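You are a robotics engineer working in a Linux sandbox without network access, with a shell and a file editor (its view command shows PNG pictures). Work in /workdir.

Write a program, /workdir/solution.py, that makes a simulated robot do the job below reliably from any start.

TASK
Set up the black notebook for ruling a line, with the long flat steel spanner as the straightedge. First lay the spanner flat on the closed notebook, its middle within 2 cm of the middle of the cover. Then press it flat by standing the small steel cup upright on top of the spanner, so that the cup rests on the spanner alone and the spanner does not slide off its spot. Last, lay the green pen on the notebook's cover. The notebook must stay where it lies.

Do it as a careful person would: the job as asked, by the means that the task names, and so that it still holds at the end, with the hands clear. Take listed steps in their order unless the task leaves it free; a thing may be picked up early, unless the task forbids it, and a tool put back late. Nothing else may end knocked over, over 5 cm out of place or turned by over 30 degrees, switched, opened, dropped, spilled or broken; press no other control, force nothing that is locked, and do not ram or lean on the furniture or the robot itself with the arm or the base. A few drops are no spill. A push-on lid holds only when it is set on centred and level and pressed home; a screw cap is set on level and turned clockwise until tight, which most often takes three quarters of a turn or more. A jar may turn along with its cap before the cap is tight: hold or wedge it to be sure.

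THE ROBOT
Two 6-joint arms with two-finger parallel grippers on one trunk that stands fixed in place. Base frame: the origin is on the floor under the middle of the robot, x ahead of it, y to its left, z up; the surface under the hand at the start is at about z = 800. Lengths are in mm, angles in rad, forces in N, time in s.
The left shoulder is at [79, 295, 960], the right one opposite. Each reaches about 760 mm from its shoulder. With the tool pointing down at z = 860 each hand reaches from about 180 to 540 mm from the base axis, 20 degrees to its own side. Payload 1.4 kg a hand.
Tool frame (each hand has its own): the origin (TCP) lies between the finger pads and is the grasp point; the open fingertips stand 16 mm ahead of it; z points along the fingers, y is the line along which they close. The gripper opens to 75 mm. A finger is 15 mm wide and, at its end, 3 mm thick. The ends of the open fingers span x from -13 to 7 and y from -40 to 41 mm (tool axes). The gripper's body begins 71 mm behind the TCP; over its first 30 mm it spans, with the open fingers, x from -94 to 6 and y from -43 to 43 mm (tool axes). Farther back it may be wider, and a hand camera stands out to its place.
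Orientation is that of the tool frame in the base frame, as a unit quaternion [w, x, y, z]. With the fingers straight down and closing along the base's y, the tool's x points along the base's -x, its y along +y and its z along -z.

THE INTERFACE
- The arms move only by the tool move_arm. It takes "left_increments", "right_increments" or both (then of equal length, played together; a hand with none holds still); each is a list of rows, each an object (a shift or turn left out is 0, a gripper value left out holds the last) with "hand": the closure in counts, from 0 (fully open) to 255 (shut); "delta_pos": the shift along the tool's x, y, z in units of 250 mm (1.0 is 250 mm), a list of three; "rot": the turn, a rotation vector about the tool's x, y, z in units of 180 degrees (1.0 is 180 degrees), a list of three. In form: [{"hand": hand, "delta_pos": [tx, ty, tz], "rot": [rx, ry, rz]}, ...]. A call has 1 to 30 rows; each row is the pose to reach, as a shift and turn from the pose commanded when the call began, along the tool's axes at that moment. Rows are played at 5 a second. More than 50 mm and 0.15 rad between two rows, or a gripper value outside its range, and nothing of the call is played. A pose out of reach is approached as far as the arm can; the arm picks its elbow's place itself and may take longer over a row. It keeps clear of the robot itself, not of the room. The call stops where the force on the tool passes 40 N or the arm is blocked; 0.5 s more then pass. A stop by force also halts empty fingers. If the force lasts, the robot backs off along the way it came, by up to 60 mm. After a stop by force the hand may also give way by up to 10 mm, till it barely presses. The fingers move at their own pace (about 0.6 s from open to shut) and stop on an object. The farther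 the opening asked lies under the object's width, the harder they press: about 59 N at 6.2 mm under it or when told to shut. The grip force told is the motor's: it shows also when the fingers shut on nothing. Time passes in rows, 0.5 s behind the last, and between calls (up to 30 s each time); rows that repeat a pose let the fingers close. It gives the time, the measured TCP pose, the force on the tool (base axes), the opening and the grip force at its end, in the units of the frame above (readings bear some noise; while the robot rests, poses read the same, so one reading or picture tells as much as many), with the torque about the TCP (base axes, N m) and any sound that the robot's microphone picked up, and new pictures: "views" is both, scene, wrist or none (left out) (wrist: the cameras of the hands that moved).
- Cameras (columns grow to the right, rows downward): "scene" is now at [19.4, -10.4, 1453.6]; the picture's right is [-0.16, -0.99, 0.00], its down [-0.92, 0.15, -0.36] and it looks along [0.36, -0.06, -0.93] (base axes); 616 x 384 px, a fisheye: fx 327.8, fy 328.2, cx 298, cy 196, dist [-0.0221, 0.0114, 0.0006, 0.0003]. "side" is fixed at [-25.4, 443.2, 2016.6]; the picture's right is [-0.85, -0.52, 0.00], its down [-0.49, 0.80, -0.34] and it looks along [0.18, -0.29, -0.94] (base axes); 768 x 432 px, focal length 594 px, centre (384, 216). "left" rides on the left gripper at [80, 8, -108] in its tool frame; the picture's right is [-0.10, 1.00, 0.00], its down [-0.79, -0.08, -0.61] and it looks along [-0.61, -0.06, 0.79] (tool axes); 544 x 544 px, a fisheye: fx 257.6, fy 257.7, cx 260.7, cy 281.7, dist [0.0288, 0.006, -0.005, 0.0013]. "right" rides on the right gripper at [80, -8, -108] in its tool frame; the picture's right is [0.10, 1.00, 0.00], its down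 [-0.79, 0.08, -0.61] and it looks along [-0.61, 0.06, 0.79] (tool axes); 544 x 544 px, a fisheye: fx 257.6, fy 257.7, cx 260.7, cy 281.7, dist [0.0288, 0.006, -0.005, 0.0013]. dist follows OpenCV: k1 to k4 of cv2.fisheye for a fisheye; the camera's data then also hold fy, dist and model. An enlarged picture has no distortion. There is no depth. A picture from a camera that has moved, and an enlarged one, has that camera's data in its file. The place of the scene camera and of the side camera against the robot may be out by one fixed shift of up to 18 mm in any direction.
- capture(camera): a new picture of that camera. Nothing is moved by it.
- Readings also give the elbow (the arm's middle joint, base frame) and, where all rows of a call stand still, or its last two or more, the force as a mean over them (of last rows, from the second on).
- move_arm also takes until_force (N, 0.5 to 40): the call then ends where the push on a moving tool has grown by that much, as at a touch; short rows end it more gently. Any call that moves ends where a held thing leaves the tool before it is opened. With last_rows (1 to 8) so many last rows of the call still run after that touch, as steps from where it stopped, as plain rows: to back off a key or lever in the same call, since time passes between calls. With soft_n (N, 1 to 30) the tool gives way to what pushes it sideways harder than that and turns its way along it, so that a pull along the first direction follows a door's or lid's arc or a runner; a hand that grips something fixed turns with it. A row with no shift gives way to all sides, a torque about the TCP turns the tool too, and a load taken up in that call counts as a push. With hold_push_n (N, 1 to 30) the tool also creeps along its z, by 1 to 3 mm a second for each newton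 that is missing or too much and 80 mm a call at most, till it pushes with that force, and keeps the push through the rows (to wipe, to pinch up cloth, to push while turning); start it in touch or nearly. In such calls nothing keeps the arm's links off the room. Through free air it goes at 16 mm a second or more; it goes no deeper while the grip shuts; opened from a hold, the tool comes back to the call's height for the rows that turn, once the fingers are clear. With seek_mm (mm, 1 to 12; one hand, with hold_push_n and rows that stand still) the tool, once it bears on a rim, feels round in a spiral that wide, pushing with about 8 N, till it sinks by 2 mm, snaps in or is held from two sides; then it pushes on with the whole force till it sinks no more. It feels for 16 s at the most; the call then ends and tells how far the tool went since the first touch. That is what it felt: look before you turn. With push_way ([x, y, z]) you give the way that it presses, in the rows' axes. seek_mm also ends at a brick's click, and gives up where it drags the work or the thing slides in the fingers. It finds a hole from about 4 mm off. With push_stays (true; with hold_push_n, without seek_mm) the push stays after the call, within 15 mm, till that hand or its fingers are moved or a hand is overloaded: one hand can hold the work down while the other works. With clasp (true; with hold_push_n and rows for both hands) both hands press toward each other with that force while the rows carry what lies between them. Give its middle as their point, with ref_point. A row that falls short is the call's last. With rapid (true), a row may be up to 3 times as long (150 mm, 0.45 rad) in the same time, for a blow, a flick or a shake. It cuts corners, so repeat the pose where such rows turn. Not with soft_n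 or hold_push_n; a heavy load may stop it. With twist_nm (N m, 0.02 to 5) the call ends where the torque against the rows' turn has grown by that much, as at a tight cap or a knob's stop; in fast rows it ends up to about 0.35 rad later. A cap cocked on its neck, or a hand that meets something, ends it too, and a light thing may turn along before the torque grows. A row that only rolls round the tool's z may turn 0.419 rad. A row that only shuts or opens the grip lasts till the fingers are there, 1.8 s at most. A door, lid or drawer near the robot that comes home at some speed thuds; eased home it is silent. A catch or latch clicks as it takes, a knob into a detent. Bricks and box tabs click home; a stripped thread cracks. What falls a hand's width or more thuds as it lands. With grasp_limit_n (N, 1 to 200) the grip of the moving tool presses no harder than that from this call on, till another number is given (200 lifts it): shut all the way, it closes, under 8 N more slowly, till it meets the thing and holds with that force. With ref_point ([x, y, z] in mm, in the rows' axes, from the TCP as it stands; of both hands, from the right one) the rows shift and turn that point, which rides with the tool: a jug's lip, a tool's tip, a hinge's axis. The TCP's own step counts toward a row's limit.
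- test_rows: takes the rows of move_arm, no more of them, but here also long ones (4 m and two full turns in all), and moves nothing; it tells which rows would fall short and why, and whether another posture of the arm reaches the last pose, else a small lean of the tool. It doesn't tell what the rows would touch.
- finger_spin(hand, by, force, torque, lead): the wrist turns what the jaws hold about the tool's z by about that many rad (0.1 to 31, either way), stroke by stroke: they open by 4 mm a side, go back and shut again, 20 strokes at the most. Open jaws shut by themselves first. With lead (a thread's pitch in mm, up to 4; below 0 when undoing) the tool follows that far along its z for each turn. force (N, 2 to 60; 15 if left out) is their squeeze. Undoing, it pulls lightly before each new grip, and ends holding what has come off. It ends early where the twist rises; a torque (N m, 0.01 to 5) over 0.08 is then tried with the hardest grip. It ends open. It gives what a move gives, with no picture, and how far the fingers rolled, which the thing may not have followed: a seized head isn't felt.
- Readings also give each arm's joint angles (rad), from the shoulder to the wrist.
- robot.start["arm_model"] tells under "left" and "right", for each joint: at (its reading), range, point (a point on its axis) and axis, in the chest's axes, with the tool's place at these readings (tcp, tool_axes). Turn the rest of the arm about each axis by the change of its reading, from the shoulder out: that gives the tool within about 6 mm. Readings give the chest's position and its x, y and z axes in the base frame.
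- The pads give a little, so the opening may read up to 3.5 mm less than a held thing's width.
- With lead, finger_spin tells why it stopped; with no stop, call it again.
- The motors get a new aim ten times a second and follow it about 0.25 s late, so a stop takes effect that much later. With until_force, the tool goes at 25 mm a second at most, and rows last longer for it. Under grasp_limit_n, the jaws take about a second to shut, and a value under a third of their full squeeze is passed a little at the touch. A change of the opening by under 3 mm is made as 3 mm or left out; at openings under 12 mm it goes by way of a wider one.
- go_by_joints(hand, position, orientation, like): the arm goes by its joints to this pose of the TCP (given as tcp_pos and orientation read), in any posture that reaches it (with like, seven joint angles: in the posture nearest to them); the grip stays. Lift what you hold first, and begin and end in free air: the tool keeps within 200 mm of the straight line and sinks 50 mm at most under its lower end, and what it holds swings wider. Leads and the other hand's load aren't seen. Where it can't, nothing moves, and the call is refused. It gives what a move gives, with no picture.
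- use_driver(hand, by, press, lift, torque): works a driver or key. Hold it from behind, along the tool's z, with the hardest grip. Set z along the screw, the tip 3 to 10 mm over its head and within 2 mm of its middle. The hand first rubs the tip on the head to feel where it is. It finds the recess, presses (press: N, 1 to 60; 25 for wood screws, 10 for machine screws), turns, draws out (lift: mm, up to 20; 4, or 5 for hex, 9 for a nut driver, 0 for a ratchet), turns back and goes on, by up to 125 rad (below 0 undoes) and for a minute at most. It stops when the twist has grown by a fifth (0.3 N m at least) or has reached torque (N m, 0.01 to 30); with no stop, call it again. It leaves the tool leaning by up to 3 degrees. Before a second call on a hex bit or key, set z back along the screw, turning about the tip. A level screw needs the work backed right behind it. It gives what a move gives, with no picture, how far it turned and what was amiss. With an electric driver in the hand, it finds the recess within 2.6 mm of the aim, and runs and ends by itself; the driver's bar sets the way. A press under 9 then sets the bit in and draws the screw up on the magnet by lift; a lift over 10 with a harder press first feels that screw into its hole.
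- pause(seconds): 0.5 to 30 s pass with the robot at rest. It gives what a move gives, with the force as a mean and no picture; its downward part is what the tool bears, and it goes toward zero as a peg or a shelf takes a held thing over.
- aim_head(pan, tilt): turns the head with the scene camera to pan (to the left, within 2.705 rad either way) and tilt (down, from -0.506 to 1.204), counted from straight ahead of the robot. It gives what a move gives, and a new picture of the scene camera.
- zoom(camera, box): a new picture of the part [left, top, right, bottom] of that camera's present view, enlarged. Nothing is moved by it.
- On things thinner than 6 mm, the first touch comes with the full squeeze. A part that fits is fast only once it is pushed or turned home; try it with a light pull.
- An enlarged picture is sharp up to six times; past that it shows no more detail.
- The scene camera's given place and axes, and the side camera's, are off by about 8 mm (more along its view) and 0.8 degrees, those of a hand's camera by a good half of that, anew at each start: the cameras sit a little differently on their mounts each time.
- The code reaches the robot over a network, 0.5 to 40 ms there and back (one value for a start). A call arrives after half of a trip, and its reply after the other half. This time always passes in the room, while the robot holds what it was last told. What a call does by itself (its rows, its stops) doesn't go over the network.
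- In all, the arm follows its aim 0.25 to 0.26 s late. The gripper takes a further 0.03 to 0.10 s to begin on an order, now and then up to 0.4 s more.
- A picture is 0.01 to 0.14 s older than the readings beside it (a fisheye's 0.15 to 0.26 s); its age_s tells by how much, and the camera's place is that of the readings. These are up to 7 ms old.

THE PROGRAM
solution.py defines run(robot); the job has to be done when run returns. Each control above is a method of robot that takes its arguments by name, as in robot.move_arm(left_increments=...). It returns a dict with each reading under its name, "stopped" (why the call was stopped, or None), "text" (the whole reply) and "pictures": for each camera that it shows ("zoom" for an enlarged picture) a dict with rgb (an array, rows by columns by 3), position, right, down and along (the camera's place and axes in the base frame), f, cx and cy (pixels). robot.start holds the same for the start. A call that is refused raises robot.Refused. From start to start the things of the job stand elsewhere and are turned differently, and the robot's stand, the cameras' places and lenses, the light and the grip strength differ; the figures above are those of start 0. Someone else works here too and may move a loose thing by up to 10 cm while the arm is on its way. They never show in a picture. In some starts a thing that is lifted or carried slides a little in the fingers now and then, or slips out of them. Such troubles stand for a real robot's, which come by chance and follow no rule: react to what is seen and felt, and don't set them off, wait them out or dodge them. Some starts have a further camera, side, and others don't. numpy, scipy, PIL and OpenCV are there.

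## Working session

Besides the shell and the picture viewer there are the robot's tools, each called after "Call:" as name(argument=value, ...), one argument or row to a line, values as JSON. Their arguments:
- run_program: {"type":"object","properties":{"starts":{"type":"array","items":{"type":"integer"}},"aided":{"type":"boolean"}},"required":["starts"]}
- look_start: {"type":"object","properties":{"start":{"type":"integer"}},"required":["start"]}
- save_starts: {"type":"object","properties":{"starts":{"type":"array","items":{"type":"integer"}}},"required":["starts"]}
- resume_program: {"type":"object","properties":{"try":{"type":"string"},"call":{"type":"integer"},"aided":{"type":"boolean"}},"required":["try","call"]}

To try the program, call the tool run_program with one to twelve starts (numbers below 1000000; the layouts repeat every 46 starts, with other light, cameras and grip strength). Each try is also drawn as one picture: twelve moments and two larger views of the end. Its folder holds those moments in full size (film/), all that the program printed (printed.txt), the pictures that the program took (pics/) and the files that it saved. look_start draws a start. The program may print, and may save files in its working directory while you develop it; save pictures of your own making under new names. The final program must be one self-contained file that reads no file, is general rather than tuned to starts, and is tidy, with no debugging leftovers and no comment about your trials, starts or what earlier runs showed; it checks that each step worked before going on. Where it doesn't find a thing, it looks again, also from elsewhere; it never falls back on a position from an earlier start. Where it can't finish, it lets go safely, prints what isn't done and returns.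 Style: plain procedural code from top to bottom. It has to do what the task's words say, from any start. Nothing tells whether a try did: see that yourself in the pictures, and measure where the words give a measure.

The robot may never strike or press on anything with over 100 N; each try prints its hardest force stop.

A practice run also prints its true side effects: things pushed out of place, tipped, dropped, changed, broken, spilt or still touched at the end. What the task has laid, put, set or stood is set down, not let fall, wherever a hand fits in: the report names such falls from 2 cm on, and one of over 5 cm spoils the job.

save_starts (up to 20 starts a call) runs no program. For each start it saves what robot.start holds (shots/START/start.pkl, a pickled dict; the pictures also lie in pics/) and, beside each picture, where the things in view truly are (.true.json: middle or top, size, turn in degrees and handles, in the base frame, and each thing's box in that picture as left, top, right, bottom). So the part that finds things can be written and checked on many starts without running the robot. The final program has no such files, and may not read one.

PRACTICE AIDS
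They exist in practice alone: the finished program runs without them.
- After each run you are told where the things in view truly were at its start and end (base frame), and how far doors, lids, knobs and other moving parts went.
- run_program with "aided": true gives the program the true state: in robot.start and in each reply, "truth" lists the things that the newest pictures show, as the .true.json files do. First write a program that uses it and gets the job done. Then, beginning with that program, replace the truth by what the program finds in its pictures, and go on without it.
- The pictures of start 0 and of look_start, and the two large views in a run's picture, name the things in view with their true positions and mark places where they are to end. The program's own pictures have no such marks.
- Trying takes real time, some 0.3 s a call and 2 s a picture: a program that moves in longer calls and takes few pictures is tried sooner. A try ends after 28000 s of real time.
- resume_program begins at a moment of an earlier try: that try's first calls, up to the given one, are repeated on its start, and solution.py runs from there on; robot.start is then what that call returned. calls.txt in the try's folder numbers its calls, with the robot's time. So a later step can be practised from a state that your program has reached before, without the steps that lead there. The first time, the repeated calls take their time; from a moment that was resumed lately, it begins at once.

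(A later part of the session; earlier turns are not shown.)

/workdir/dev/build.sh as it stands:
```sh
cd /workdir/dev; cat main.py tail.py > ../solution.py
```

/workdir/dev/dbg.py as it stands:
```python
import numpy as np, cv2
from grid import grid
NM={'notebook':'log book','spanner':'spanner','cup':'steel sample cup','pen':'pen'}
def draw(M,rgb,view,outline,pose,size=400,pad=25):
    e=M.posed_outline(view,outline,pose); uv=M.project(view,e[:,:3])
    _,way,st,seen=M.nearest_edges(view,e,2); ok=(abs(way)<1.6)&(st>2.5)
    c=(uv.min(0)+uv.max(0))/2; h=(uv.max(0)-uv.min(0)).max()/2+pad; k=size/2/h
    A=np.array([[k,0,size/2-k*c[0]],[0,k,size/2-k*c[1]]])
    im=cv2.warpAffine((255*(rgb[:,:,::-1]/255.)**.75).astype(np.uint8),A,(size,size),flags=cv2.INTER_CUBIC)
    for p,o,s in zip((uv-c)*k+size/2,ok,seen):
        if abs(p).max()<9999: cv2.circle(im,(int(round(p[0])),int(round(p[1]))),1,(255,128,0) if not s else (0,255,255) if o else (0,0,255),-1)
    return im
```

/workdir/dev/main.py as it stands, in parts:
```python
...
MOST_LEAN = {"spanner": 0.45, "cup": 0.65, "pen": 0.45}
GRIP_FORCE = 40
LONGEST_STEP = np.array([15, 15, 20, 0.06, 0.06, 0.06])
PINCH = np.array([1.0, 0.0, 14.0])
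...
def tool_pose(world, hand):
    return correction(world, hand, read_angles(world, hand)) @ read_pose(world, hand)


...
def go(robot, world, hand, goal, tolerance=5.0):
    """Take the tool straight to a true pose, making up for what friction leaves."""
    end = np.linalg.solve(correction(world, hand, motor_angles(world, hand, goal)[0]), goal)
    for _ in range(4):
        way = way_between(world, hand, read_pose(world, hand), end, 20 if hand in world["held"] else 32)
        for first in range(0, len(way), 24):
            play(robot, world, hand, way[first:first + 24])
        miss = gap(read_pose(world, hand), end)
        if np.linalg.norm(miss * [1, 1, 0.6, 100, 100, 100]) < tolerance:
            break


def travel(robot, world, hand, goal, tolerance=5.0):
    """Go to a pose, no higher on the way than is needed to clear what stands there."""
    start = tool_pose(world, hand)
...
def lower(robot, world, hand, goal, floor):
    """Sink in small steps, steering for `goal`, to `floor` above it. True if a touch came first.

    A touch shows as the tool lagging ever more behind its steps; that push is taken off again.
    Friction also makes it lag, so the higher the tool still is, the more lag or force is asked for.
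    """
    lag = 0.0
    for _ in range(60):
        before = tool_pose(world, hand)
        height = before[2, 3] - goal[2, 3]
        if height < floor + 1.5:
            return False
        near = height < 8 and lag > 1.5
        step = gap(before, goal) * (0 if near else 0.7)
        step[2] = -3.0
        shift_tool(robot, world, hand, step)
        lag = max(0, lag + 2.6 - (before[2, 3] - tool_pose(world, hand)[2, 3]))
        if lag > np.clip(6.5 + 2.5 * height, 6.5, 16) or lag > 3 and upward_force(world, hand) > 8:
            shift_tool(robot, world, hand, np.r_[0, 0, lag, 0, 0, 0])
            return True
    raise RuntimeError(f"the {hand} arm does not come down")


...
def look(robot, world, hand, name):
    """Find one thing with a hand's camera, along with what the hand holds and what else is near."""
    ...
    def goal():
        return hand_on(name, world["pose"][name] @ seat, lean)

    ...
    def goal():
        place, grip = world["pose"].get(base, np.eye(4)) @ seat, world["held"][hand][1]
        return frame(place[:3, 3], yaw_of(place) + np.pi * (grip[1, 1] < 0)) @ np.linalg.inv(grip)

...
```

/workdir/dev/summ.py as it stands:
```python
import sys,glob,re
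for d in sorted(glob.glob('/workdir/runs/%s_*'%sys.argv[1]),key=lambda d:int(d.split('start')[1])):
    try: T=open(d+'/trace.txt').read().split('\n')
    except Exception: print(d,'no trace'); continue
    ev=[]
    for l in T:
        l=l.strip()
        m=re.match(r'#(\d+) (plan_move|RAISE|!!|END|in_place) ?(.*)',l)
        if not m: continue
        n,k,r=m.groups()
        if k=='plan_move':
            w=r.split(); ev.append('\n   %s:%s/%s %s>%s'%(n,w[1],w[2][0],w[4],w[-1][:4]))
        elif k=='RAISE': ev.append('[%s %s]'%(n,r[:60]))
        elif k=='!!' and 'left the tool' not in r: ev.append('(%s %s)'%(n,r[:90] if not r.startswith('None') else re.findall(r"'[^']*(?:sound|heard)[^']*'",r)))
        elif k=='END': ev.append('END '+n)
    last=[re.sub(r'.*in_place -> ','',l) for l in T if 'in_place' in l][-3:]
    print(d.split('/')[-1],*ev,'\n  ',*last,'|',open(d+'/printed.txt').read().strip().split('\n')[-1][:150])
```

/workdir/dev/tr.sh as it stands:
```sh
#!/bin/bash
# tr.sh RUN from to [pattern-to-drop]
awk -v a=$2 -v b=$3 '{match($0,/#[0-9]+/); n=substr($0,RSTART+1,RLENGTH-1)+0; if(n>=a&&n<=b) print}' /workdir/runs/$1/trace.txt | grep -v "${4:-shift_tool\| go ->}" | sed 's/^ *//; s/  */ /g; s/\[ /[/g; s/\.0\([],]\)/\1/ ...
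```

```bash
cd /workdir/dev; python - <<'E'
s=open('main.py').read()
def rep(a,b):
    global s
    assert s.count(a)==1,(s.count(a),a)
    s=s.replace(a,b)
rep('if lag > np.clip(6.5 + 2.5 * height, 6.5, 16) or','if lag > np.clip(4 + 3 * height, 4, 24) or')
rep('np.r_[0, 0, lag, 0, 0, 0]','np.r_[0, 0, lag + 2, 0, 0, 0]')
rep('[15, 15, 20, 0.06','[15, 15, 30, 0.06')
open('main.py','w').write(s)
E
for r in 0 1 12 28; do grep 'head cup\|head spanner' ../runs/009_start$r/trace.txt | tail -2 | sed 's/.*head//'; grep 'held rel' ../runs/009_start$r/trace.txt | awk '{printf "%s ", $1; for(i=9;i<=NF;i++) printf "%s ",$i; printf "| "}' | tr -s ' '; echo; done;  ./tr.sh 009_start28 228 300 'shift_tool\|go ->\|left [np]' | sed 's/err.*//' | head -50
```

```text
 cup 0.97 [322.  291.7 819.5   1.4   2. ] err[-11.3   4.2   0.4] truth[334.0, 287.0, 839.0] yaw 8.0 tilt 2
 spanner 0.95 [321.5 291.7 816.4  -0.1   0.3] err[-11.3   4.8  -0.6] truth[332.0, 288.0, 817.0] yaw 36.0 tilt 1
#44 -8.4 4.9 27.1] | #58 -8.2 -0.5 2.5] | #129 -0.5 -2.7 31.7] | #136 0.3 -0.6 14.7] | #139 -0.1 -0.1 9. ] | #147 57.3 -0.1 0.1 4. ] | #201 57.3 47.8 -26.6 32.1] | #215 57.3 51.7 -24. 2.3] | 
 cup 0.91 [441.7 112.9 820.9   0.5   2. ] err[-2.6 -1.2  1.8] truth[445.0, 114.0, 839.0] yaw 82.0 tilt 2
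 spanner 1.00 [443.8 114.7 815.9  -0.   -0.5] err[-1.3 -0.7 -1.2] truth[444.0, 116.0, 817.0] yaw 61.0 tilt 1
#39 57.3 4.3 2. 18.2] | #44 57.3 4.3 -2. 23.3] | #53 57.3 8.7 -3.4 29.3] | #80 9.3 0.8 3.7] | #206 57.3 -9.4 -9.1 32.1] | #209 57.3 0.4 -1.8 26.8] | #213 3.6 -0.7 15.2] | #217 57.3 0.7 -0.2 5.8] | #224 57.3 0.8 -4.9 1.8] | #238 0.9 -0.1 17.7] | #243 57.3 -0.9 -1.1 8.5] | #250 57.3 -0.7 -0.1 0.9] | #299 57.3 -47.5 -31.7 21.1] | #303 57.3 -48. -25.5 27. ] | #320 57.3 -53.2 -24.2 6. ] | 
 cup 0.92 [436.5 210.1 819.6  -1.5  -2.1] err[4.7 2.7 0.6] truth[431.0, 208.0, 839.0] yaw 0.0 tilt 3
 spanner 1.00 [437.4 210.7 816.2   0.2  -0.5] err[ 4.2  3.2 -0.8] truth[432.0, 208.0, 817.0] yaw 69.0 tilt 1
#105 10. 1.1 35.2] | #122 9.8 0.7 2.3] | #175 1.8 -0.6 31.3] | #184 57.3 1. 0.9 14.8] | #187 57.3 0.9 -0. 8.8] | #195 1.7 0.7 2.8] | #314 57.3 -48.5 -16.7 29.4] | #317 57.3 -53.1 -25.4 28.4] | #333 57.3 -50.9 -26. 1.8] | 
 cup 0.91 [548.  112.  819.6   0.3   3. ] err[-6.  -5.1  0.6] truth[555.0, 117.0, 839.0] yaw -105.0 tilt 3
 spanner 0.99 [546.5 112.2 816.8   0.4  -0.5] err[-6.2 -4.6 -0.2] truth[554.0, 117.0, 817.0] yaw -80.0 tilt 1
#131 57.3 7.6 -4.8 26. ] | #141 9.4 2. 3.9] | #230 3.1 -0.4 28. ] | #237 57.3 -1.2 0.9 14.4] | #241 57.3 -1.6 0.4 5.5] | #248 1. 4. 2. ] | #262 -1.1 0.5 15. ] | #266 -0.1 -1.3 9.6] | #274 1.2 2.8 2.5] | #292 1.1 -0.7 15.9] | #295 0.9 -2.2 4.6] | #301 2.7 1.6 2.5] | #418 57.3 -51.8 20.2 31.3] | #434 57.3 -50.9 25.6 2.8] | 
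#230 find_grip -> True 0.75 pos[9.7 -0.2 30.5] up[-31. 0.3 -48.2] w 46.1 
#230 sight -> left spanner 0.99 [545.9 112.3 816.6 -0.2 -0.4] 
#230 look -> held rel [-0.9 0.6 57.3 3.1 -0.4 28. ]
#236 lower -> False floor 14 miss[0.5 0.7 12.3 0.1 -0.2 -0.1] F[2. -0.7 0.9] t=221.0
#237 find_grip -> True 0.86 pos[9.8 -0.1 30.3] up[-30.9 0.3 -48.2] w 46.1 
#237 sight -> left spanner 0.97 [546.3 112.7 816.9 0.1 -0.3] 
#237 look -> held rel [0. 0.2 57.3 -1.2 0.9 14.4]
#240 lower -> False floor 6 miss[-0.4 0.3 2.7 0.1 0.2 0.1] F[-11.4 2.6 -2.1] t=224.2
#241 find_grip -> True 0.86 pos[9.9 -0.1 30.3] up[-31. 0.5 -48.2] w 46.1 
#241 sight -> left spanner 0.93 [546.3 112.7 816.8 0.2 -0.3] 
#241 look -> held rel [0. 0.5 57.3 -1.6 0.4 5.5]
#247 lower -> True floor -25 miss[3.6 -1.1 -0.1 -0.5 -0.6 0.1] F[-2.8 0.7 -0.4] t=229.5
#248 find_grip -> True 0.83 pos[10. -0.2 30.1] up[-30.9 0.6 -48.2] w 46.1 
#248 sight -> left spanner 0.97 [546.3 112.6 816.8 0.1 -0.3] 
#248 look -> held rel [-0.7 -0. 57.3 1. 4. 2. ]
#261 lower -> False floor 14 miss[-0.4 0.1 13. 0.1 -0.1 0.1] F[-9.3 1.2 -3.1] t=240.0
#262 find_grip -> True 0.85 pos[9.8 -0.1 30.3] up[-31. 0.6 -48.2] w 46.1 
#262 sight -> left spanner 0.96 [546.3 112.6 816.8 0.2 -0.3] 
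#262 look -> held rel [-0. 0. 57.3 -1.1 0.5 15. ]
#265 lower -> False floor 6 miss[-0.7 0.4 7.4 0. 0.3 -0. ] F[-12. 2.7 -1.2] t=243.2
#266 find_grip -> True 0.83 pos[9.9 -0.2 30.3] up[-30.9 0.7 -48.2] w 46.1 
#266 sight -> left spanner 0.98 [546.8 112.8 816.8 0.2 -0.4] 
#266 look -> held rel [-0.2 0.8 57.3 -0.1 -1.3 9.6]
#273 lower -> True floor -25 miss[2.7 -2.4 -0.3 -0.9 -0.7 -0.2] F[0.5 0.3 -0.3] t=249.2
#274 find_grip -> True 0.81 pos[9.7 -0.2 30.4] up[-30.7 0.7 -48.4] w 46.1 
#274 sight -> left spanner 0.98 [547.1 112.9 816.7 0.3 -0.4] 
#274 look -> held rel [-1.4 0. 57.3 1.2 2.8 2.5]
#291 lower -> False floor 14 miss[0. -0.2 14.6 0.2 0. -0.1] F[1.1 0. 0.5] t=262.7
#292 find_grip -> True 0.81 pos[9.6 -0.2 30.6] up[-30.7 0.7 -48.4] w 46.1 
#292 sight -> left spanner 1.00 [547.3 113. 816.8 0.3 -0.4] 
#292 look -> held rel [-0.2 0.6 57.3 1.1 -0.7 15.9]
#294 lower -> False floor 6 miss[-1.5 -0.3 2.7 -0. 0.3 0. ] F[3.1 -0.5 -0.4] t=265.2
#295 find_grip -> True 0.82 pos[9.8 -0.1 30.4] up[-30.7 0.7 -48.4] w 46.1 
#295 sight -> left spanner 0.98 [547.4 113.1 816.7 0.4 -0.4] 
#295 look -> held rel [-0.4 0.6 57.3 0.9 -2.2 4.6]
#300 lower -> True floor -25 miss[2.1 -1.7 0.5 -0.3 -0.4 -0.2] F[-6.6 1.3 -0.7] t=269.8
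```

```bash
cd /workdir/dev; python - <<'E'
s=open('main.py').read()
def rep(a,b):
    global s
    assert s.count(a)==1,(s.count(a),a)
    s=s.replace(a,b)
rep('''    for _ in range(4):
        for floor in (14, 6) if base == "spanner" else ():
            lower(robot, world, hand, goal(), floor)
            look(robot, world, hand, base)
        touched = lower(robot, world, hand, goal(), -25)
        look(robot, world, hand, base)
        pose = tool_pose(world, hand) @ world["held"][hand][1]
        miss = np.linalg.solve(world["pose"].get(base, np.eye(4)) @ seat, pose[:, 3])
        if touched and (abs(miss[:3]) < ([10, 2, 6] if base == "spanner" else [8, 6, 12] if base else 30)).all():
            break
''','''    for _ in range(4):
        for floor in (14, 6, 0) if base == "spanner" else (-30,):
            touched = lower(robot, world, hand, goal(), floor)
            look(robot, world, hand, base)
        pose = tool_pose(world, hand) @ world["held"][hand][1]
        miss = np.linalg.solve(world["pose"].get(base, np.eye(4)) @ seat, pose[:, 3])
        if (touched or base == "spanner") and (abs(miss[:3]) < LEEWAY[base]).all():
            break
''')
rep('''GRIP_FORCE = 40
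''','''LEEWAY = {"spanner": [10, 2, 4], "notebook": [7, 6, 10], None: [30, 30, 30]}
GRIP_FORCE = 40
''')
open('main.py','w').write(s)
E
sh build.sh; python t3.py 2>&1 | cut -c1-220 | grep -v '^   ' | grep -c MISS
```

```text
0
```

Call:
run_program(
  starts=[2,3,6,7,8,21,39,44],
  aided=true,
)

```text
start 2: the program ran to its end; ended at 202 s after 215 calls; force stops 0; side effects: none; picture: runs/010_start2/film.png
truly, at the start (base frame, mm): spanner middle [377.0, -160.0, 804.0], turned 0.0 degrees; log book middle [342.0, -7.0, 806.0], turned -171.0 degrees; steel sample cup middle [479.0, -70.0, 820.0], turned -90.0 degrees; pen middle [389.0, -247.0, 805.0], turned -147.0 degrees; jar lid middle [584.0, 25.0, 859.0], turned -90.0 degrees; sponge middle [599.0, -150.0, 816.0]; jar lid middle [584.0, 110.0, 859.0], turned -90.0 degrees; cup drawer middle [387.0, 44.0, 662.0], slid to 0.0 (shut 0.0, open 400.0); limestone jar middle [584.0, 25.0, 831.0], turned -90.0 degrees; iron ore jar middle [584.0, 110.0, 831.0], turned -90.0 degrees; vial cap middle [570.0, 202.0, 865.0], turned -90.0 degrees; oven door middle [636.0, -371.0, 1144.0], turned to 0.0 degrees (shut 0.0, open 110.0); rejected sample vial middle [570.0, 202.0, 835.0], turned -90.0 degrees; vial cap middle [570.0, 244.0, 865.0], turned -90.0 degrees; dosed sample vial middle [570.0, 244.0, 835.0], turned -90.0 degrees; sample spoon middle [619.0, -65.0, 807.0], turned 0.0 degrees
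truly, at the end (base frame, mm): spanner middle [348.0, -7.0, 817.0], turned 99.0 degrees; log book middle [342.0, -7.0, 806.0], turned -171.0 degrees; steel sample cup middle [347.0, -6.0, 839.0], turned 8.0 degrees; pen middle [294.0, -46.0, 818.0], turned -82.0 degrees; front mixer button middle [529.0, 474.0, 856.0], slid to -0.0 (shut 0.0, open 4.0); dose button middle [529.0, 522.0, 856.0], slid to -0.0 (shut 0.0, open 4.0); rear mixer button middle [529.0, 426.0, 856.0], slid to -0.0 (shut 0.0, open 4.0); grams dial middle [529.0, 578.0, 860.0], turned to 0.0 degrees (shut 0.0, open 100.0); doser dial middle [529.0, 642.0, 860.0], turned to 0.0 degrees (shut 0.0, open 135.0); vial drawer middle [387.0, 546.0, 662.0], slid to 0.0 (shut 0.0, open 400.0); vial cap middle [570.0, 328.0, 865.0], turned -90.0 degrees; extraction switch middle [529.0, 710.0, 860.0], turned to 60.0 degrees (shut 0.0, open 60.0); emergency stop button middle [610.0, 430.0, 874.0], slid to 0.0 (shut 0.0, open 8.0); sample vial middle [570.0, 328.0, 835.0], turned -90.0 degrees; vial cap middle [570.0, 286.0, 865.0], turned -90.0 degrees; oven switch middle [641.0, -543.0, 1083.0], turned to 0.0 degrees (shut 0.0, open 60.0)
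truly, parts that move: cup drawer slides from 0 (shut) to 400 (open) mm: 0 at the start, 0 to 0 on the way, 0 at the end; oven door turns from 0 (shut) to 110 (open) degrees: 0 at the start, 0 to 0 on the way, 0 at the end; front mixer button slides from 0 (shut) to 4 (open) mm: -0 at the start, -0 to -0 on the way, -0 at the end; dose button slides from 0 (shut) to 4 (open) mm: -0 at the start, -0 to -0 on the way, -0 at the end; rear mixer button slides from 0 (shut) to 4 (open) mm: -0 at the start, -0 to -0 on the way, -0 at the end; grams dial turns from 0 (shut) to 100 (open) degrees: 0 at the start, 0 to 0 on the way, 0 at the end; doser dial turns from 0 (shut) to 135 (open) degrees: 0 at the start, 0 to 0 on the way, 0 at the end; vial drawer slides from 0 (shut) to 400 (open) mm: 0 at the start, 0 to 0 on the way, 0 at the end
the pen has been moved
The job is done.

start 3: the program ran to its end; ended at 179 s after 193 calls; force stops 0; side effects: none; picture: runs/010_start3/film.png
truly, at the start (base frame, mm): spanner middle [385.0, -115.0, 804.0], turned 0.0 degrees; log book middle [419.0, 134.0, 806.0], turned -161.0 degrees; steel sample cup middle [456.0, -54.0, 820.0], turned -66.0 degrees; pen middle [413.0, -215.0, 805.0], turned -170.0 degrees; sponge middle [606.0, -149.0, 816.0]; jar lid middle [595.0, 25.0, 859.0], turned -90.0 degrees; cup drawer middle [387.0, 44.0, 662.0], slid to 0.0 (shut 0.0, open 400.0); jar lid middle [595.0, 110.0, 859.0], turned -90.0 degrees; limestone jar middle [595.0, 25.0, 831.0], turned -90.0 degrees; iron ore jar middle [595.0, 110.0, 831.0], turned -90.0 degrees; vial cap middle [581.0, 202.0, 865.0], turned -90.0 degrees; oven door middle [636.0, -371.0, 1144.0], turned to 0.0 degrees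 (shut 0.0, open 110.0); rejected sample vial middle [581.0, 202.0, 835.0], turned -90.0 degrees; vial cap middle [581.0, 244.0, 865.0], turned -90.0 degrees; sample spoon middle [630.0, -65.0, 807.0], turned 0.0 degrees; dosed sample vial middle [581.0, 244.0, 835.0], turned -90.0 degrees
truly, at the end (base frame, mm): spanner middle [428.0, 138.0, 817.0], turned -70.0 degrees; log book middle [419.0, 134.0, 806.0], turned -161.0 degrees; steel sample cup middle [429.0, 137.0, 839.0], turned -76.0 degrees; pen middle [377.0, 86.0, 818.0], turned -72.0 degrees; front mixer button middle [529.0, 474.0, 856.0], slid to -0.0 (shut 0.0, open 4.0); dose button middle [529.0, 522.0, 856.0], slid to -0.0 (shut 0.0, open 4.0); grams dial middle [529.0, 578.0, 860.0], turned to 0.0 degrees (shut 0.0, open 100.0); doser dial middle [529.0, 642.0, 860.0], turned to 0.0 degrees (shut 0.0, open 135.0); vial drawer middle [387.0, 546.0, 662.0], slid to 0.0 (shut 0.0, open 400.0); emergency stop button middle [610.0, 430.0, 874.0], slid to 0.0 (shut 0.0, open 8.0); vial cap middle [581.0, 328.0, 865.0], turned -90.0 degrees; sample vial middle [581.0, 328.0, 835.0], turned -90.0 degrees; vial cap middle [581.0, 286.0, 865.0], turned -90.0 degrees; oven switch middle [641.0, -543.0, 1083.0], turned to 0.0 degrees (shut 0.0, open 60.0); sample vial middle [581.0, 286.0, 835.0], turned -90.0 degrees; vial cap middle [581.0, 244.0, 865.0], turned -90.0 degrees
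truly, parts that move: cup drawer slides from 0 (shut) to 400 (open) mm: 0 at the start, 0 to 0 on the way, 0 at the end; oven door turns from 0 (shut) to 110 (open) degrees: 0 at the start, 0 to 0 on the way, 0 at the end; front mixer button slides from 0 (shut) to 4 (open) mm: -0 at the start, -0 to -0 on the way, -0 at the end; dose button slides from 0 (shut) to 4 (open) mm: -0 at the start, -0 to -0 on the way, -0 at the end; rear mixer button slides from 0 (shut) to 4 (open) mm: -0 at the start, -0 to -0 on the way, -0 at the end; grams dial turns from 0 (shut) to 100 (open) degrees: 0 at the start, 0 to 0 on the way, 0 at the end; doser dial turns from 0 (shut) to 135 (open) degrees: 0 at the start, 0 to 0 on the way, 0 at the end; vial drawer slides from 0 (shut) to 400 (open) mm: 0 at the start, 0 to 0 on the way, 0 at the end
The job is done.

start 6: the program ran to its end; ended at 196 s after 216 calls; force stops 0; side effects: none; picture: runs/010_start6/film.png
truly, at the start (base frame, mm): spanner middle [295.0, -57.0, 804.0], turned 0.0 degrees; log book middle [351.0, 192.0, 806.0], turned -55.0 degrees; steel sample cup middle [423.0, 1.0, 820.0], turned -18.0 degrees; pen middle [352.0, -246.0, 805.0], turned 169.0 degrees; jar lid middle [552.0, 75.0, 859.0], turned -90.0 degrees; sponge middle [567.0, -100.0, 816.0]; jar lid middle [552.0, 160.0, 859.0], turned -90.0 degrees; limestone jar middle [552.0, 75.0, 831.0], turned -90.0 degrees; iron ore jar middle [552.0, 160.0, 831.0], turned -90.0 degrees; cup drawer middle [387.0, 94.0, 662.0], slid to 0.0 (shut 0.0, open 400.0); vial cap middle [538.0, 252.0, 865.0], turned -90.0 degrees; rejected sample vial middle [538.0, 252.0, 835.0], turned -90.0 degrees; sample spoon middle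 [587.0, -15.0, 807.0], turned 0.0 degrees; vial cap middle [538.0, 294.0, 865.0], turned -90.0 degrees; dosed sample vial middle [538.0, 294.0, 835.0], turned -90.0 degrees; oven door middle [636.0, -321.0, 1144.0], turned to 0.0 degrees (shut 0.0, open 110.0)
truly, at the end (base frame, mm): spanner middle [353.0, 189.0, 817.0], turned 37.0 degrees; log book middle [351.0, 192.0, 806.0], turned -55.0 degrees; steel sample cup middle [356.0, 189.0, 839.0], turned 61.0 degrees; pen middle [355.0, 126.0, 818.0], turned -144.0 degrees; rear mixer button middle [529.0, 476.0, 856.0], slid to -0.0 (shut 0.0, open 4.0); dose button middle [529.0, 572.0, 856.0], slid to -0.0 (shut 0.0, open 4.0); vial cap middle [538.0, 378.0, 865.0], turned -90.0 degrees; grams dial middle [529.0, 628.0, 860.0], turned to 0.0 degrees (shut 0.0, open 100.0); sample vial middle [538.0, 378.0, 835.0], turned -90.0 degrees; vial cap middle [538.0, 336.0, 865.0], turned -90.0 degrees; sample vial middle [538.0, 336.0, 835.0], turned -90.0 degrees; vial cap middle [538.0, 294.0, 865.0], turned -90.0 degrees; doser dial middle [529.0, 692.0, 860.0], turned to 0.0 degrees (shut 0.0, open 135.0); emergency stop button middle [610.0, 480.0, 874.0], slid to 0.0 (shut 0.0, open 8.0); dosed sample vial middle [538.0, 294.0, 835.0], turned -90.0 degrees; blank vial middle [580.0, 378.0, 835.0], turned -90.0 degrees
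truly, parts that move: cup drawer slides from 0 (shut) to 400 (open) mm: 0 at the start, 0 to 0 on the way, 0 at the end; oven door turns from 0 (shut) to 110 (open) degrees: 0 at the start, 0 to 0 on the way, 0 at the end; rear mixer button slides from 0 (shut) to 4 (open) mm: -0 at the start, -0 to -0 on the way, -0 at the end; front mixer button slides from 0 (shut) to 4 (open) mm: -0 at the start, -0 to -0 on the way, -0 at the end; dose button slides from 0 (shut) to 4 (open) mm: -0 at the start, -0 to -0 on the way, -0 at the end; grams dial turns from 0 (shut) to 100 (open) degrees: 0 at the start, 0 to 0 on the way, 0 at the end; doser dial turns from 0 (shut) to 135 (open) degrees: 0 at the start, 0 to 0 on the way, 0 at the end; emergency stop button slides from 0 (shut) to 8 (open) mm: 0 at the start, 0 to 0 on the way, 0 at the end
the right arm does not reach far enough
The job is done.

start 7: the program ran to its end; ended at 234 s after 264 calls; force stops 0; side effects: none; picture: runs/010_start7/film.png
truly, at the start (base frame, mm): spanner middle [348.0, -137.0, 804.0], turned 0.0 degrees; log book middle [328.0, 290.0, 806.0], turned -98.0 degrees; steel sample cup middle [389.0, 76.0, 820.0], turned -82.0 degrees; pen middle [356.0, -273.0, 805.0], turned 11.0 degrees; jar lid middle [551.0, 125.0, 859.0], turned -90.0 degrees; jar lid middle [551.0, 210.0, 859.0], turned -90.0 degrees; limestone jar middle [551.0, 125.0, 831.0], turned -90.0 degrees; iron ore jar middle [551.0, 210.0, 831.0], turned -90.0 degrees; sponge middle [566.0, -50.0, 816.0]; vial cap middle [537.0, 302.0, 865.0], turned -90.0 degrees; rejected sample vial middle [537.0, 302.0, 835.0], turned -90.0 degrees; cup drawer middle [387.0, 144.0, 662.0], slid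 to 0.0 (shut 0.0, open 400.0); vial cap middle [537.0, 344.0, 865.0], turned -90.0 degrees; sample spoon middle [586.0, 35.0, 807.0], turned 0.0 degrees; dosed sample vial middle [537.0, 344.0, 835.0], turned -90.0 degrees; vial cap middle [537.0, 386.0, 865.0], turned -90.0 degrees
truly, at the end (base frame, mm): spanner middle [330.0, 296.0, 817.0], turned -6.0 degrees; log book middle [328.0, 289.0, 806.0], turned -98.0 degrees; steel sample cup middle [331.0, 297.0, 839.0], turned -92.0 degrees; pen middle [300.0, 235.0, 817.0], turned -8.0 degrees; rear mixer button middle [529.0, 526.0, 856.0], slid to -0.0 (shut 0.0, open 4.0); vial cap middle [537.0, 428.0, 865.0], turned -90.0 degrees; front mixer button middle [529.0, 574.0, 856.0], slid to -0.0 (shut 0.0, open 4.0); vial cap middle [537.0, 386.0, 865.0], turned -90.0 degrees; sample vial middle [537.0, 428.0, 835.0], turned -90.0 degrees; dose button middle [529.0, 622.0, 856.0], slid to -0.0 (shut 0.0, open 4.0); vial cap middle [537.0, 344.0, 865.0], turned -90.0 degrees; sample vial middle [537.0, 386.0, 835.0], turned -90.0 degrees; dosed sample vial middle [537.0, 344.0, 835.0], turned -90.0 degrees; vial cap middle [537.0, 302.0, 865.0], turned -90.0 degrees; grams dial middle [529.0, 678.0, 860.0], turned to 0.0 degrees (shut 0.0, open 100.0); blank vial middle [579.0, 428.0, 835.0], turned -90.0 degrees
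truly, parts that move: cup drawer slides from 0 (shut) to 400 (open) mm: 0 at the start, 0 to 0 on the way, 0 at the end; rear mixer button slides from 0 (shut) to 4 (open) mm: -0 at the start, -0 to -0 on the way, -0 at the end; front mixer button slides from 0 (shut) to 4 (open) mm: -0 at the start, -0 to -0 on the way, -0 at the end; dose button slides from 0 (shut) to 4 (open) mm: -0 at the start, -0 to -0 on the way, -0 at the end; grams dial turns from 0 (shut) to 100 (open) degrees: 0 at the start, 0 to 0 on the way, 0 at the end; oven switch turns from 0 (shut) to 60 (open) degrees: 0 at the start, 0 to 0 on the way, 0 at the end; oven door turns from 0 (shut) to 110 (open) degrees: 0 at the start, 0 to 0 on the way, 0 at the end; oven temperature dial turns from 0 (shut) to 270 (open) degrees: 0 at the start, 0 to 0 on the way, 0 at the end
The job is done.

start 8: the program ran to its end; ended at 320 s after 349 calls; force stops 0; side effects: none; picture: runs/010_start8/film.png
truly, at the start (base frame, mm): spanner middle [425.0, -134.0, 804.0], turned 0.0 degrees; log book middle [399.0, 276.0, 806.0], turned 137.0 degrees; steel sample cup middle [481.0, -30.0, 820.0], turned 40.0 degrees; pen middle [487.0, -296.0, 805.0], turned -149.0 degrees; cup drawer middle [437.0, 94.0, 662.0], slid to 0.0 (shut 0.0, open 400.0); jar lid middle [626.0, 75.0, 859.0], turned -90.0 degrees; jar lid middle [626.0, 160.0, 859.0], turned -90.0 degrees; limestone jar middle [626.0, 75.0, 831.0], turned -90.0 degrees; sponge middle [641.0, -100.0, 816.0]; iron ore jar middle [626.0, 160.0, 831.0], turned -90.0 degrees; vial cap middle [612.0, 252.0, 865.0], turned -90.0 degrees; rejected sample vial middle [612.0, 252.0, 835.0], turned -90.0 degrees; vial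 cap middle [612.0, 294.0, 865.0], turned -90.0 degrees; dosed sample vial middle [612.0, 294.0, 835.0], turned -90.0 degrees
truly, at the end (base frame, mm): spanner middle [403.0, 273.0, 817.0], turned 47.0 degrees; log book middle [399.0, 276.0, 806.0], turned 137.0 degrees; steel sample cup middle [403.0, 274.0, 839.0], turned 99.0 degrees; pen middle [337.0, 291.0, 818.0], turned -133.0 degrees; grams dial middle [579.0, 628.0, 860.0], turned to 0.0 degrees (shut 0.0, open 100.0); vial cap middle [612.0, 378.0, 865.0], turned -90.0 degrees; vial drawer middle [437.0, 596.0, 662.0], slid to 0.0 (shut 0.0, open 400.0); vial cap middle [612.0, 336.0, 865.0], turned -90.0 degrees; sample vial middle [612.0, 378.0, 835.0], turned -90.0 degrees; doser dial middle [579.0, 692.0, 860.0], turned to 0.0 degrees (shut 0.0, open 135.0); sample vial middle [612.0, 336.0, 835.0], turned -90.0 degrees; vial cap middle [612.0, 294.0, 865.0], turned -90.0 degrees; emergency stop button middle [660.0, 480.0, 874.0], slid to 0.0 (shut 0.0, open 8.0); dosed sample vial middle [612.0, 294.0, 835.0], turned -90.0 degrees; oven switch middle [691.0, -493.0, 1083.0], turned to 0.0 degrees (shut 0.0, open 60.0)
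truly, parts that move: cup drawer slides from 0 (shut) to 400 (open) mm: 0 at the start, 0 to 0 on the way, 0 at the end; rear mixer button slides from 0 (shut) to 4 (open) mm: -0 at the start, -0 to -0 on the way, -0 at the end; front mixer button slides from 0 (shut) to 4 (open) mm: -0 at the start, -0 to -0 on the way, -0 at the end; dose button slides from 0 (shut) to 4 (open) mm: -0 at the start, -0 to -0 on the way, -0 at the end; grams dial turns from 0 (shut) to 100 (open) degrees: 0 at the start, 0 to 0 on the way, 0 at the end; vial drawer slides from 0 (shut) to 400 (open) mm: 0 at the start, 0 to 0 on the way, 0 at the end; doser dial turns from 0 (shut) to 135 (open) degrees: 0 at the start, 0 to 0 on the way, 0 at the end; emergency stop button slides from 0 (shut) to 8 (open) mm: 0 at the start, 0 to 0 on the way, 0 at the end
the cup has been moved
The job is done.

start 21: the program ran to its end; ended at 276 s after 302 calls; force stops 0; side effects: none; picture: runs/010_start21/film.png
truly, at the start (base frame, mm): spanner middle [491.0, -42.0, 804.0], turned 0.0 degrees; log book middle [483.0, 293.0, 806.0], turned -105.0 degrees; steel sample cup middle [513.0, 70.0, 820.0], turned -46.0 degrees; pen middle [525.0, -294.0, 805.0], turned -39.0 degrees; cup drawer middle [487.0, 144.0, 662.0], slid to 0.0 (shut 0.0, open 400.0); sponge middle [671.0, -50.0, 816.0]; jar lid middle [656.0, 125.0, 859.0], turned -90.0 degrees; limestone jar middle [656.0, 125.0, 831.0], turned -90.0 degrees; jar lid middle [656.0, 210.0, 859.0], turned -90.0 degrees; iron ore jar middle [656.0, 210.0, 831.0], turned -90.0 degrees
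truly, at the end (base frame, mm): spanner middle [489.0, 303.0, 817.0], turned -14.0 degrees; log book middle [483.0, 293.0, 806.0], turned -105.0 degrees; steel sample cup middle [492.0, 303.0, 839.0], turned -58.0 degrees; pen middle [441.0, 249.0, 818.0], turned -15.0 degrees; rear mixer button middle [629.0, 526.0, 856.0], slid to -0.0 (shut 0.0, open 4.0); vial cap middle [642.0, 428.0, 865.0], turned -90.0 degrees; front mixer button middle [629.0, 574.0, 856.0], slid to -0.0 (shut 0.0, open 4.0); vial cap middle [642.0, 386.0, 865.0], turned -90.0 degrees; sample vial middle [642.0, 428.0, 835.0], turned -90.0 degrees; dose button middle [629.0, 622.0, 856.0], slid to -0.0 (shut 0.0, open 4.0); vial cap middle [642.0, 344.0, 865.0], turned -90.0 degrees; sample vial middle [642.0, 386.0, 835.0], turned -90.0 degrees; dosed sample vial middle [642.0, 344.0, 835.0], turned -90.0 degrees; vial cap middle [642.0, 302.0, 865.0], turned -90.0 degrees; grams dial middle [629.0, 678.0, 860.0], turned to 0.0 degrees (shut 0.0, open 100.0); vial drawer middle [487.0, 646.0, 662.0], slid to 0.0 (shut 0.0, open 400.0)
truly, parts that move: cup drawer slides from 0 (shut) to 400 (open) mm: 0 at the start, 0 to 0 on the way, 0 at the end; rear mixer button slides from 0 (shut) to 4 (open) mm: -0 at the start, -0 to -0 on the way, -0 at the end; front mixer button slides from 0 (shut) to 4 (open) mm: -0 at the start, -0 to -0 on the way, -0 at the end; dose button slides from 0 (shut) to 4 (open) mm: -0 at the start, -0 to -0 on the way, -0 at the end; vial drawer slides from 0 (shut) to 400 (open) mm: 0 at the start, 0 to 0 on the way, 0 at the end; bench scale tare button slides from 0 (shut) to 2 (open) mm: -0 at the start, -0 to -0 on the way, -0 at the end; record drawer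 slides from 0 (shut) to 400 (open) mm: 0 at the start, 0 to 0 on the way, 0 at the end; grams dial turns from 0 (shut) to 100 (open) degrees: 0 at the start, 0 to 0 on the way, 0 at the end
the spanner has been moved
The job is done.

start 39: the program ran to its end; ended at 308 s after 332 calls; force stops 0; side effects: none; picture: runs/010_start39/film.png
truly, at the start (base frame, mm): spanner middle [520.0, -94.0, 804.0], turned 0.0 degrees; log book middle [465.0, 179.0, 806.0], turned 92.0 degrees; steel sample cup middle [553.0, 14.0, 820.0], turned -146.0 degrees; pen middle [492.0, -248.0, 805.0], turned 107.0 degrees; cup drawer middle [487.0, 94.0, 662.0], slid to 0.0 (shut 0.0, open 400.0); jar lid middle [669.0, 160.0, 859.0], turned -90.0 degrees; jar lid middle [669.0, 75.0, 859.0], turned -90.0 degrees; vial cap middle [655.0, 252.0, 865.0], turned -90.0 degrees; iron ore jar middle [669.0, 160.0, 831.0], turned -90.0 degrees; limestone jar middle [669.0, 75.0, 831.0], turned -90.0 degrees; rejected sample vial middle [655.0, 252.0, 835.0], turned -90.0 degrees; vial cap middle [655.0, 294.0, 865.0], turned -90.0 degrees; dosed sample vial middle [655.0, 294.0, 835.0], turned -90.0 degrees; vial cap middle [655.0, 336.0, 865.0], turned -90.0 degrees; sample vial middle [655.0, 336.0, 835.0], turned -90.0 degrees; vial cap middle [655.0, 378.0, 865.0], turned -90.0 degrees
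truly, at the end (base frame, mm): spanner middle [469.0, 175.0, 817.0], turned 3.0 degrees; log book middle [465.0, 179.0, 806.0], turned 92.0 degrees; steel sample cup middle [472.0, 174.0, 839.0], turned -102.0 degrees; pen middle [496.0, 234.0, 818.0], turned 3.0 degrees; rear mixer button middle [629.0, 476.0, 856.0], slid to -0.0 (shut 0.0, open 4.0); front mixer button middle [629.0, 524.0, 856.0], slid to -0.0 (shut 0.0, open 4.0); dose button middle [629.0, 572.0, 856.0], slid to -0.0 (shut 0.0, open 4.0); grams dial middle [629.0, 628.0, 860.0], turned to 0.0 degrees (shut 0.0, open 100.0); vial drawer middle [487.0, 596.0, 662.0], slid to 0.0 (shut 0.0, open 400.0); vial cap middle [655.0, 378.0, 865.0], turned -90.0 degrees; vial cap middle [655.0, 336.0, 865.0], turned -90.0 degrees; sample vial middle [655.0, 378.0, 835.0], turned -90.0 degrees; sample vial middle [655.0, 336.0, 835.0], turned -90.0 degrees; doser dial middle [629.0, 692.0, 860.0], turned to 0.0 degrees (shut 0.0, open 135.0); vial cap middle [655.0, 294.0, 865.0], turned -90.0 degrees
truly, parts that move: cup drawer slides from 0 (shut) to 400 (open) mm: 0 at the start, 0 to 0 on the way, 0 at the end; rear mixer button slides from 0 (shut) to 4 (open) mm: -0 at the start, -0 to -0 on the way, -0 at the end; front mixer button slides from 0 (shut) to 4 (open) mm: -0 at the start, -0 to -0 on the way, -0 at the end; dose button slides from 0 (shut) to 4 (open) mm: -0 at the start, -0 to -0 on the way, -0 at the end; vial drawer slides from 0 (shut) to 400 (open) mm: 0 at the start, 0 to 0 on the way, 0 at the end; grams dial turns from 0 (shut) to 100 (open) degrees: 0 at the start, 0 to 0 on the way, 0 at the end; oven door turns from 0 (shut) to 110 (open) degrees: 0 at the start, 0 to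 0 on the way, 0 at the end; bench scale tare button slides from 0 (shut) to 2 (open) mm: -0 at the start, -0 to -0 on the way, -0 at the end
The job is done.

start 44: the program ran to its end; ended at 331 s after 350 calls; force stops 0; side effects: none; picture: runs/010_start44/film.png
truly, at the start (base frame, mm): spanner middle [513.0, -135.0, 804.0], turned 0.0 degrees; log book middle [489.0, 195.0, 806.0], turned 162.0 degrees; steel sample cup middle [570.0, -17.0, 820.0], turned -101.0 degrees; pen middle [467.0, -257.0, 805.0], turned 150.0 degrees; vial cap middle [644.0, 202.0, 865.0], turned -90.0 degrees; jar lid middle [658.0, 110.0, 859.0], turned -90.0 degrees; vial cap middle [644.0, 244.0, 865.0], turned -90.0 degrees; rejected sample vial middle [644.0, 202.0, 835.0], turned -90.0 degrees; jar lid middle [658.0, 25.0, 859.0], turned -90.0 degrees; iron ore jar middle [658.0, 110.0, 831.0], turned -90.0 degrees; cup drawer middle [487.0, 44.0, 662.0], slid to 0.0 (shut 0.0, open 400.0); dosed sample vial middle [644.0, 244.0, 835.0], turned -90.0 degrees; vial cap middle [644.0, 286.0, 865.0], turned -90.0 degrees; limestone jar middle [658.0, 25.0, 831.0], turned -90.0 degrees; sponge middle [673.0, -150.0, 816.0]; sample vial middle [644.0, 286.0, 835.0], turned -90.0 degrees
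truly, at the end (base frame, mm): spanner middle [497.0, 193.0, 817.0], turned 72.0 degrees; log book middle [489.0, 195.0, 806.0], turned 162.0 degrees; steel sample cup middle [499.0, 194.0, 839.0], turned 11.0 degrees; pen middle [444.0, 231.0, 818.0], turned -109.0 degrees; grams dial middle [629.0, 578.0, 860.0], turned to 0.0 degrees (shut 0.0, open 100.0); vial drawer middle [487.0, 546.0, 662.0], slid to 0.0 (shut 0.0, open 400.0); doser dial middle [629.0, 642.0, 860.0], turned to 0.0 degrees (shut 0.0, open 135.0); vial cap middle [644.0, 328.0, 865.0], turned -90.0 degrees; sample vial middle [644.0, 328.0, 835.0], turned -90.0 degrees; vial cap middle [644.0, 286.0, 865.0], turned -90.0 degrees
truly, parts that move: cup drawer slides from 0 (shut) to 400 (open) mm: 0 at the start, 0 to 0 on the way, 0 at the end; front mixer button slides from 0 (shut) to 4 (open) mm: -0 at the start, -0 to -0 on the way, -0 at the end; rear mixer button slides from 0 (shut) to 4 (open) mm: -0 at the start, -0 to -0 on the way, -0 at the end; dose button slides from 0 (shut) to 4 (open) mm: -0 at the start, -0 to -0 on the way, -0 at the end; grams dial turns from 0 (shut) to 100 (open) degrees: 0 at the start, 0 to 0 on the way, 0 at the end; vial drawer slides from 0 (shut) to 400 (open) mm: 0 at the start, 0 to 0 on the way, 0 at the end; doser dial turns from 0 (shut) to 135 (open) degrees: 0 at the start, 0 to 0 on the way, 0 at the end; oven door turns from 0 (shut) to 110 (open) degrees: 0 at the start, 0 to 0 on the way, 0 at the end
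the fingers did not close on the spanner
The job is done.
```

```bash
cd /workdir/dev; python summ.py 010 | cut -c1-150; grep -h '!!' ../runs/010_*/trace.txt | cut -c1-200 | head
```

```text
010_start2 
   8:spanner/r 0.15>note 
   68:cup/r 0.25>span 
   132:pen/r 0.15>note [142 the pen has been moved] 
   155:pen/r 0.15>note END 215 
   spanner True [-9.5  0.3  3.6] cup True [0.4 1.  3.1] pen True [48.7 31.9  5.7] | The job is done.
010_start3 
   11:spanner/l 0.35>note 
   73:cup/l 0.35>span 
   136:pen/r 0.35>note END 193 
   spanner True [-12.3  -0.8   5.3] cup True [0.5 0.7 2.4] pen True [50.  32.   5.9] | The job is done.
010_start6 
   11:spanner/l 0.15>note 
   77:cup/l 0.15>span 
   145:pen/r 0.45>note [149 the right arm does not reach far enough] 
   155:pen/r 0.35>note END 216 
   spanner True [-2.2  3.9  2.5] cup True [ 1.6 -0.4  2.3] pen True [ 50.5 -29.    5. ] | The job is done.
010_start7 
   8:spanner/l 0.35>note 
   75:cup/l 0.15>span 
   135:pen/r 0.15>None 
   198:pen/l 0.15>note END 264 
   spanner True [-9.2  1.2  5.6] cup True [0.3 0.6 2.2] pen True [ 53.7 -21.3   5.7] | The job is done.
010_start8 
   11:spanner/r 0.15>None 
   73:spanner/l 0.15>note 
   135:cup/l 0.35>span [147 the cup has been moved] 
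   159:cup/l 0.25>span 
   222:pen/r 0.15>None 
   286:pen/l 0.35>note END 349 
   spanner True [-9.1 -1.8  4.2] cup True [-0.4  1.1  2.9] pen True [50.6 27.9  5.1] | The job is done.
010_start21 
   11:spanner/l 0.45>note [21 the spanner has been moved] 
   32:spanner/l 0.15>note 
   98:cup/l 0.25>span 
   169:pen/r 0.15>None 
   230:pen/l 0.15>note END 302 
   spanner True [-13.3   3.8   4.7] cup True [2.  0.6 2.7] pen True [ 49.4 -26.6   5. ] | The job is done.
010_start39 
   8:spanner/r 0.25>None 
   69:spanner/l 0.15>note 
   131:cup/l 0.45>span 
   200:pen/r 0.15>None 
   270:pen/l 0.15>note END 332 
   spanner True [-7.3 -3.3  4.9] cup True [ 3.1 -0.5  2.8] pen True [ 50.8 -26.2   6.2] | The job is done.
010_start44 
   8:spanner/r 0.15>None [28 the fingers did not close on the spanner] 
   41:spanner/r 0.15>None 
   103:spanner/l 0.15>note 
   159:cup/l 0.55>span 
   224:pen/r 0.15>None 
   289:pen/l 0.15>note END 350 
   spanner True [-12.1  -1.5   4.1] cup True [1.1 0.3 3.2] pen True [ 49.7 -22.    6. ] | The job is done.
```

```bash
cd /workdir/dev; ./tr.sh 010_start44 10 41 'shift_tool\|go ->\|-> [a-z]* [cnp]'; ./tr.sh 010_start21 60 98 'shift_tool\|go ->\|-> [a-z]* [cp]'
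```

```text
#11 sight -> right spanner 1.00 [516.6 -132.2 803.7 0. -0.1] err[3.6 4.1 -0.3] truth[513, -135, 804] yaw 0.0 tilt 1
#12 set_fingers -> 36: 36.0 0.1N
#14 sight -> right spanner 0.99 [514.5 -130.7 803.5 0. -0. ] err[1.5 5.6 -0.5] truth[513, -135, 804] yaw 0.0 tilt 1
#25 lower -> True floor -15 miss[0.1 -0. 4.4 -0. -0.1 0.1] F[-5.4 -2.4 -0.1] t=26.2
#26 sight -> right spanner 0.90 [512.6 -130.7 803.3 0.1 -0. ] err[-0.3 5.6 -0.7] truth[513, -135, 804] yaw 0.0 tilt 1
#27 set_fingers -> 0: 0.6 0.0N
#28 RAISE the fingers did not close on the spanner
#28 get_clear left
#28 get_clear right
#29 set_fingers -> 30: 30.4 0.0N
#35 survey t=35.9
#40 sight -> head spanner 0.95 [512.3 -130.2 803.3 0.1 -0. ] err[-0.7 6.1 -0.7] truth[513, -135, 804] yaw 0.0 tilt 1
#41 in_place -> cup False [55.4 119.3 -3. ]
#41 plan_move -> spanner right lean 0.15 grasp yaw -0.01 seat [420. -40. 803.7] 0.80 on None
#41 pick_up spanner
#60 find_grip -> True 0.99 pos[3.2 0.3 12.9] up[-7.5 -0. -56.8] w 12.5 err[3.3 7.2 0.4] truth[405, -7, 828] tilt 1
#60 set_down notebook
#68 find_grip -> True 0.98 pos[3.3 0.2 12.3] up[-7.8 -0. -56.8] w 12.5 err[-8.9 16. -3.9] truth[497, 293, 846] tilt 2
#68 sight -> left notebook 0.83 [476.3 294. 812.4 -0.1 -0. ] err[-5.9 4.3 1.9] truth[483, 293, 806] yaw -105.0 tilt 0
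#68 look -> held rel [-0.2 0.3 57.3 -2.9 12.8 30.2]
#71 find_grip -> True 0.98 pos[3.3 0.2 12.2] up[-8. -0. -56.7] w 12.5 err[-8.8 5.1 -2. ] truth[487, 300, 843] tilt 1
#71 sight -> left notebook 0.91 [475.3 293.6 812.5 -0.1 -0. ] err[-6.9 4. 1.9] truth[483, 293, 806] yaw -105.0 tilt 0
#71 look -> held rel [0.1 0.4 57.3 -6.4 1.4 27.8]
#85 lower -> True floor -30 miss[2.7 0.1 -3.1 0.1 -0.4 0. ] F[-1.4 -0.2 -1.6] t=82.4
#86 find_grip -> True 1.00 pos[3.1 0.1 12.4] up[-7.9 -0. -56.8] w 12.5 err[-9. 2.3 -3.7] truth[489, 303, 817] tilt 1
#86 sight -> left notebook 0.91 [474.8 293.4 812.5 -0.1 -0. ] err[-7.4 3.8 1.9] truth[483, 293, 806] yaw -105.0 tilt 0
#86 look -> held rel [0.3 -0.4 57.3 -10. 3.5 2. ]
#86 release left
#87 set_fingers -> 20: 19.7 0.1N
#88 set_fingers -> 34: 34.6 0.0N
#92 survey t=88.7
#95 sight -> head notebook 0.53 [474.7 293.5 812.4 -0.1 -0. ] err[-7.4 3.9 1.9] truth[483, 293, 806] yaw -105.0 tilt 0
#97 sight -> head spanner 0.97 [482.2 306.1 816.3 0.3 -0.9] err[-6.5 4.4 -0.7] truth[489, 303, 817] yaw -14.0 tilt 1
#98 in_place -> spanner True [-14.3 4.3 3.9]
#98 plan_move -> cup left lean 0.25 grasp yaw -0.04 seat [0. 0. 2.] -0.00 on spanner
#98 pick_up cup
```

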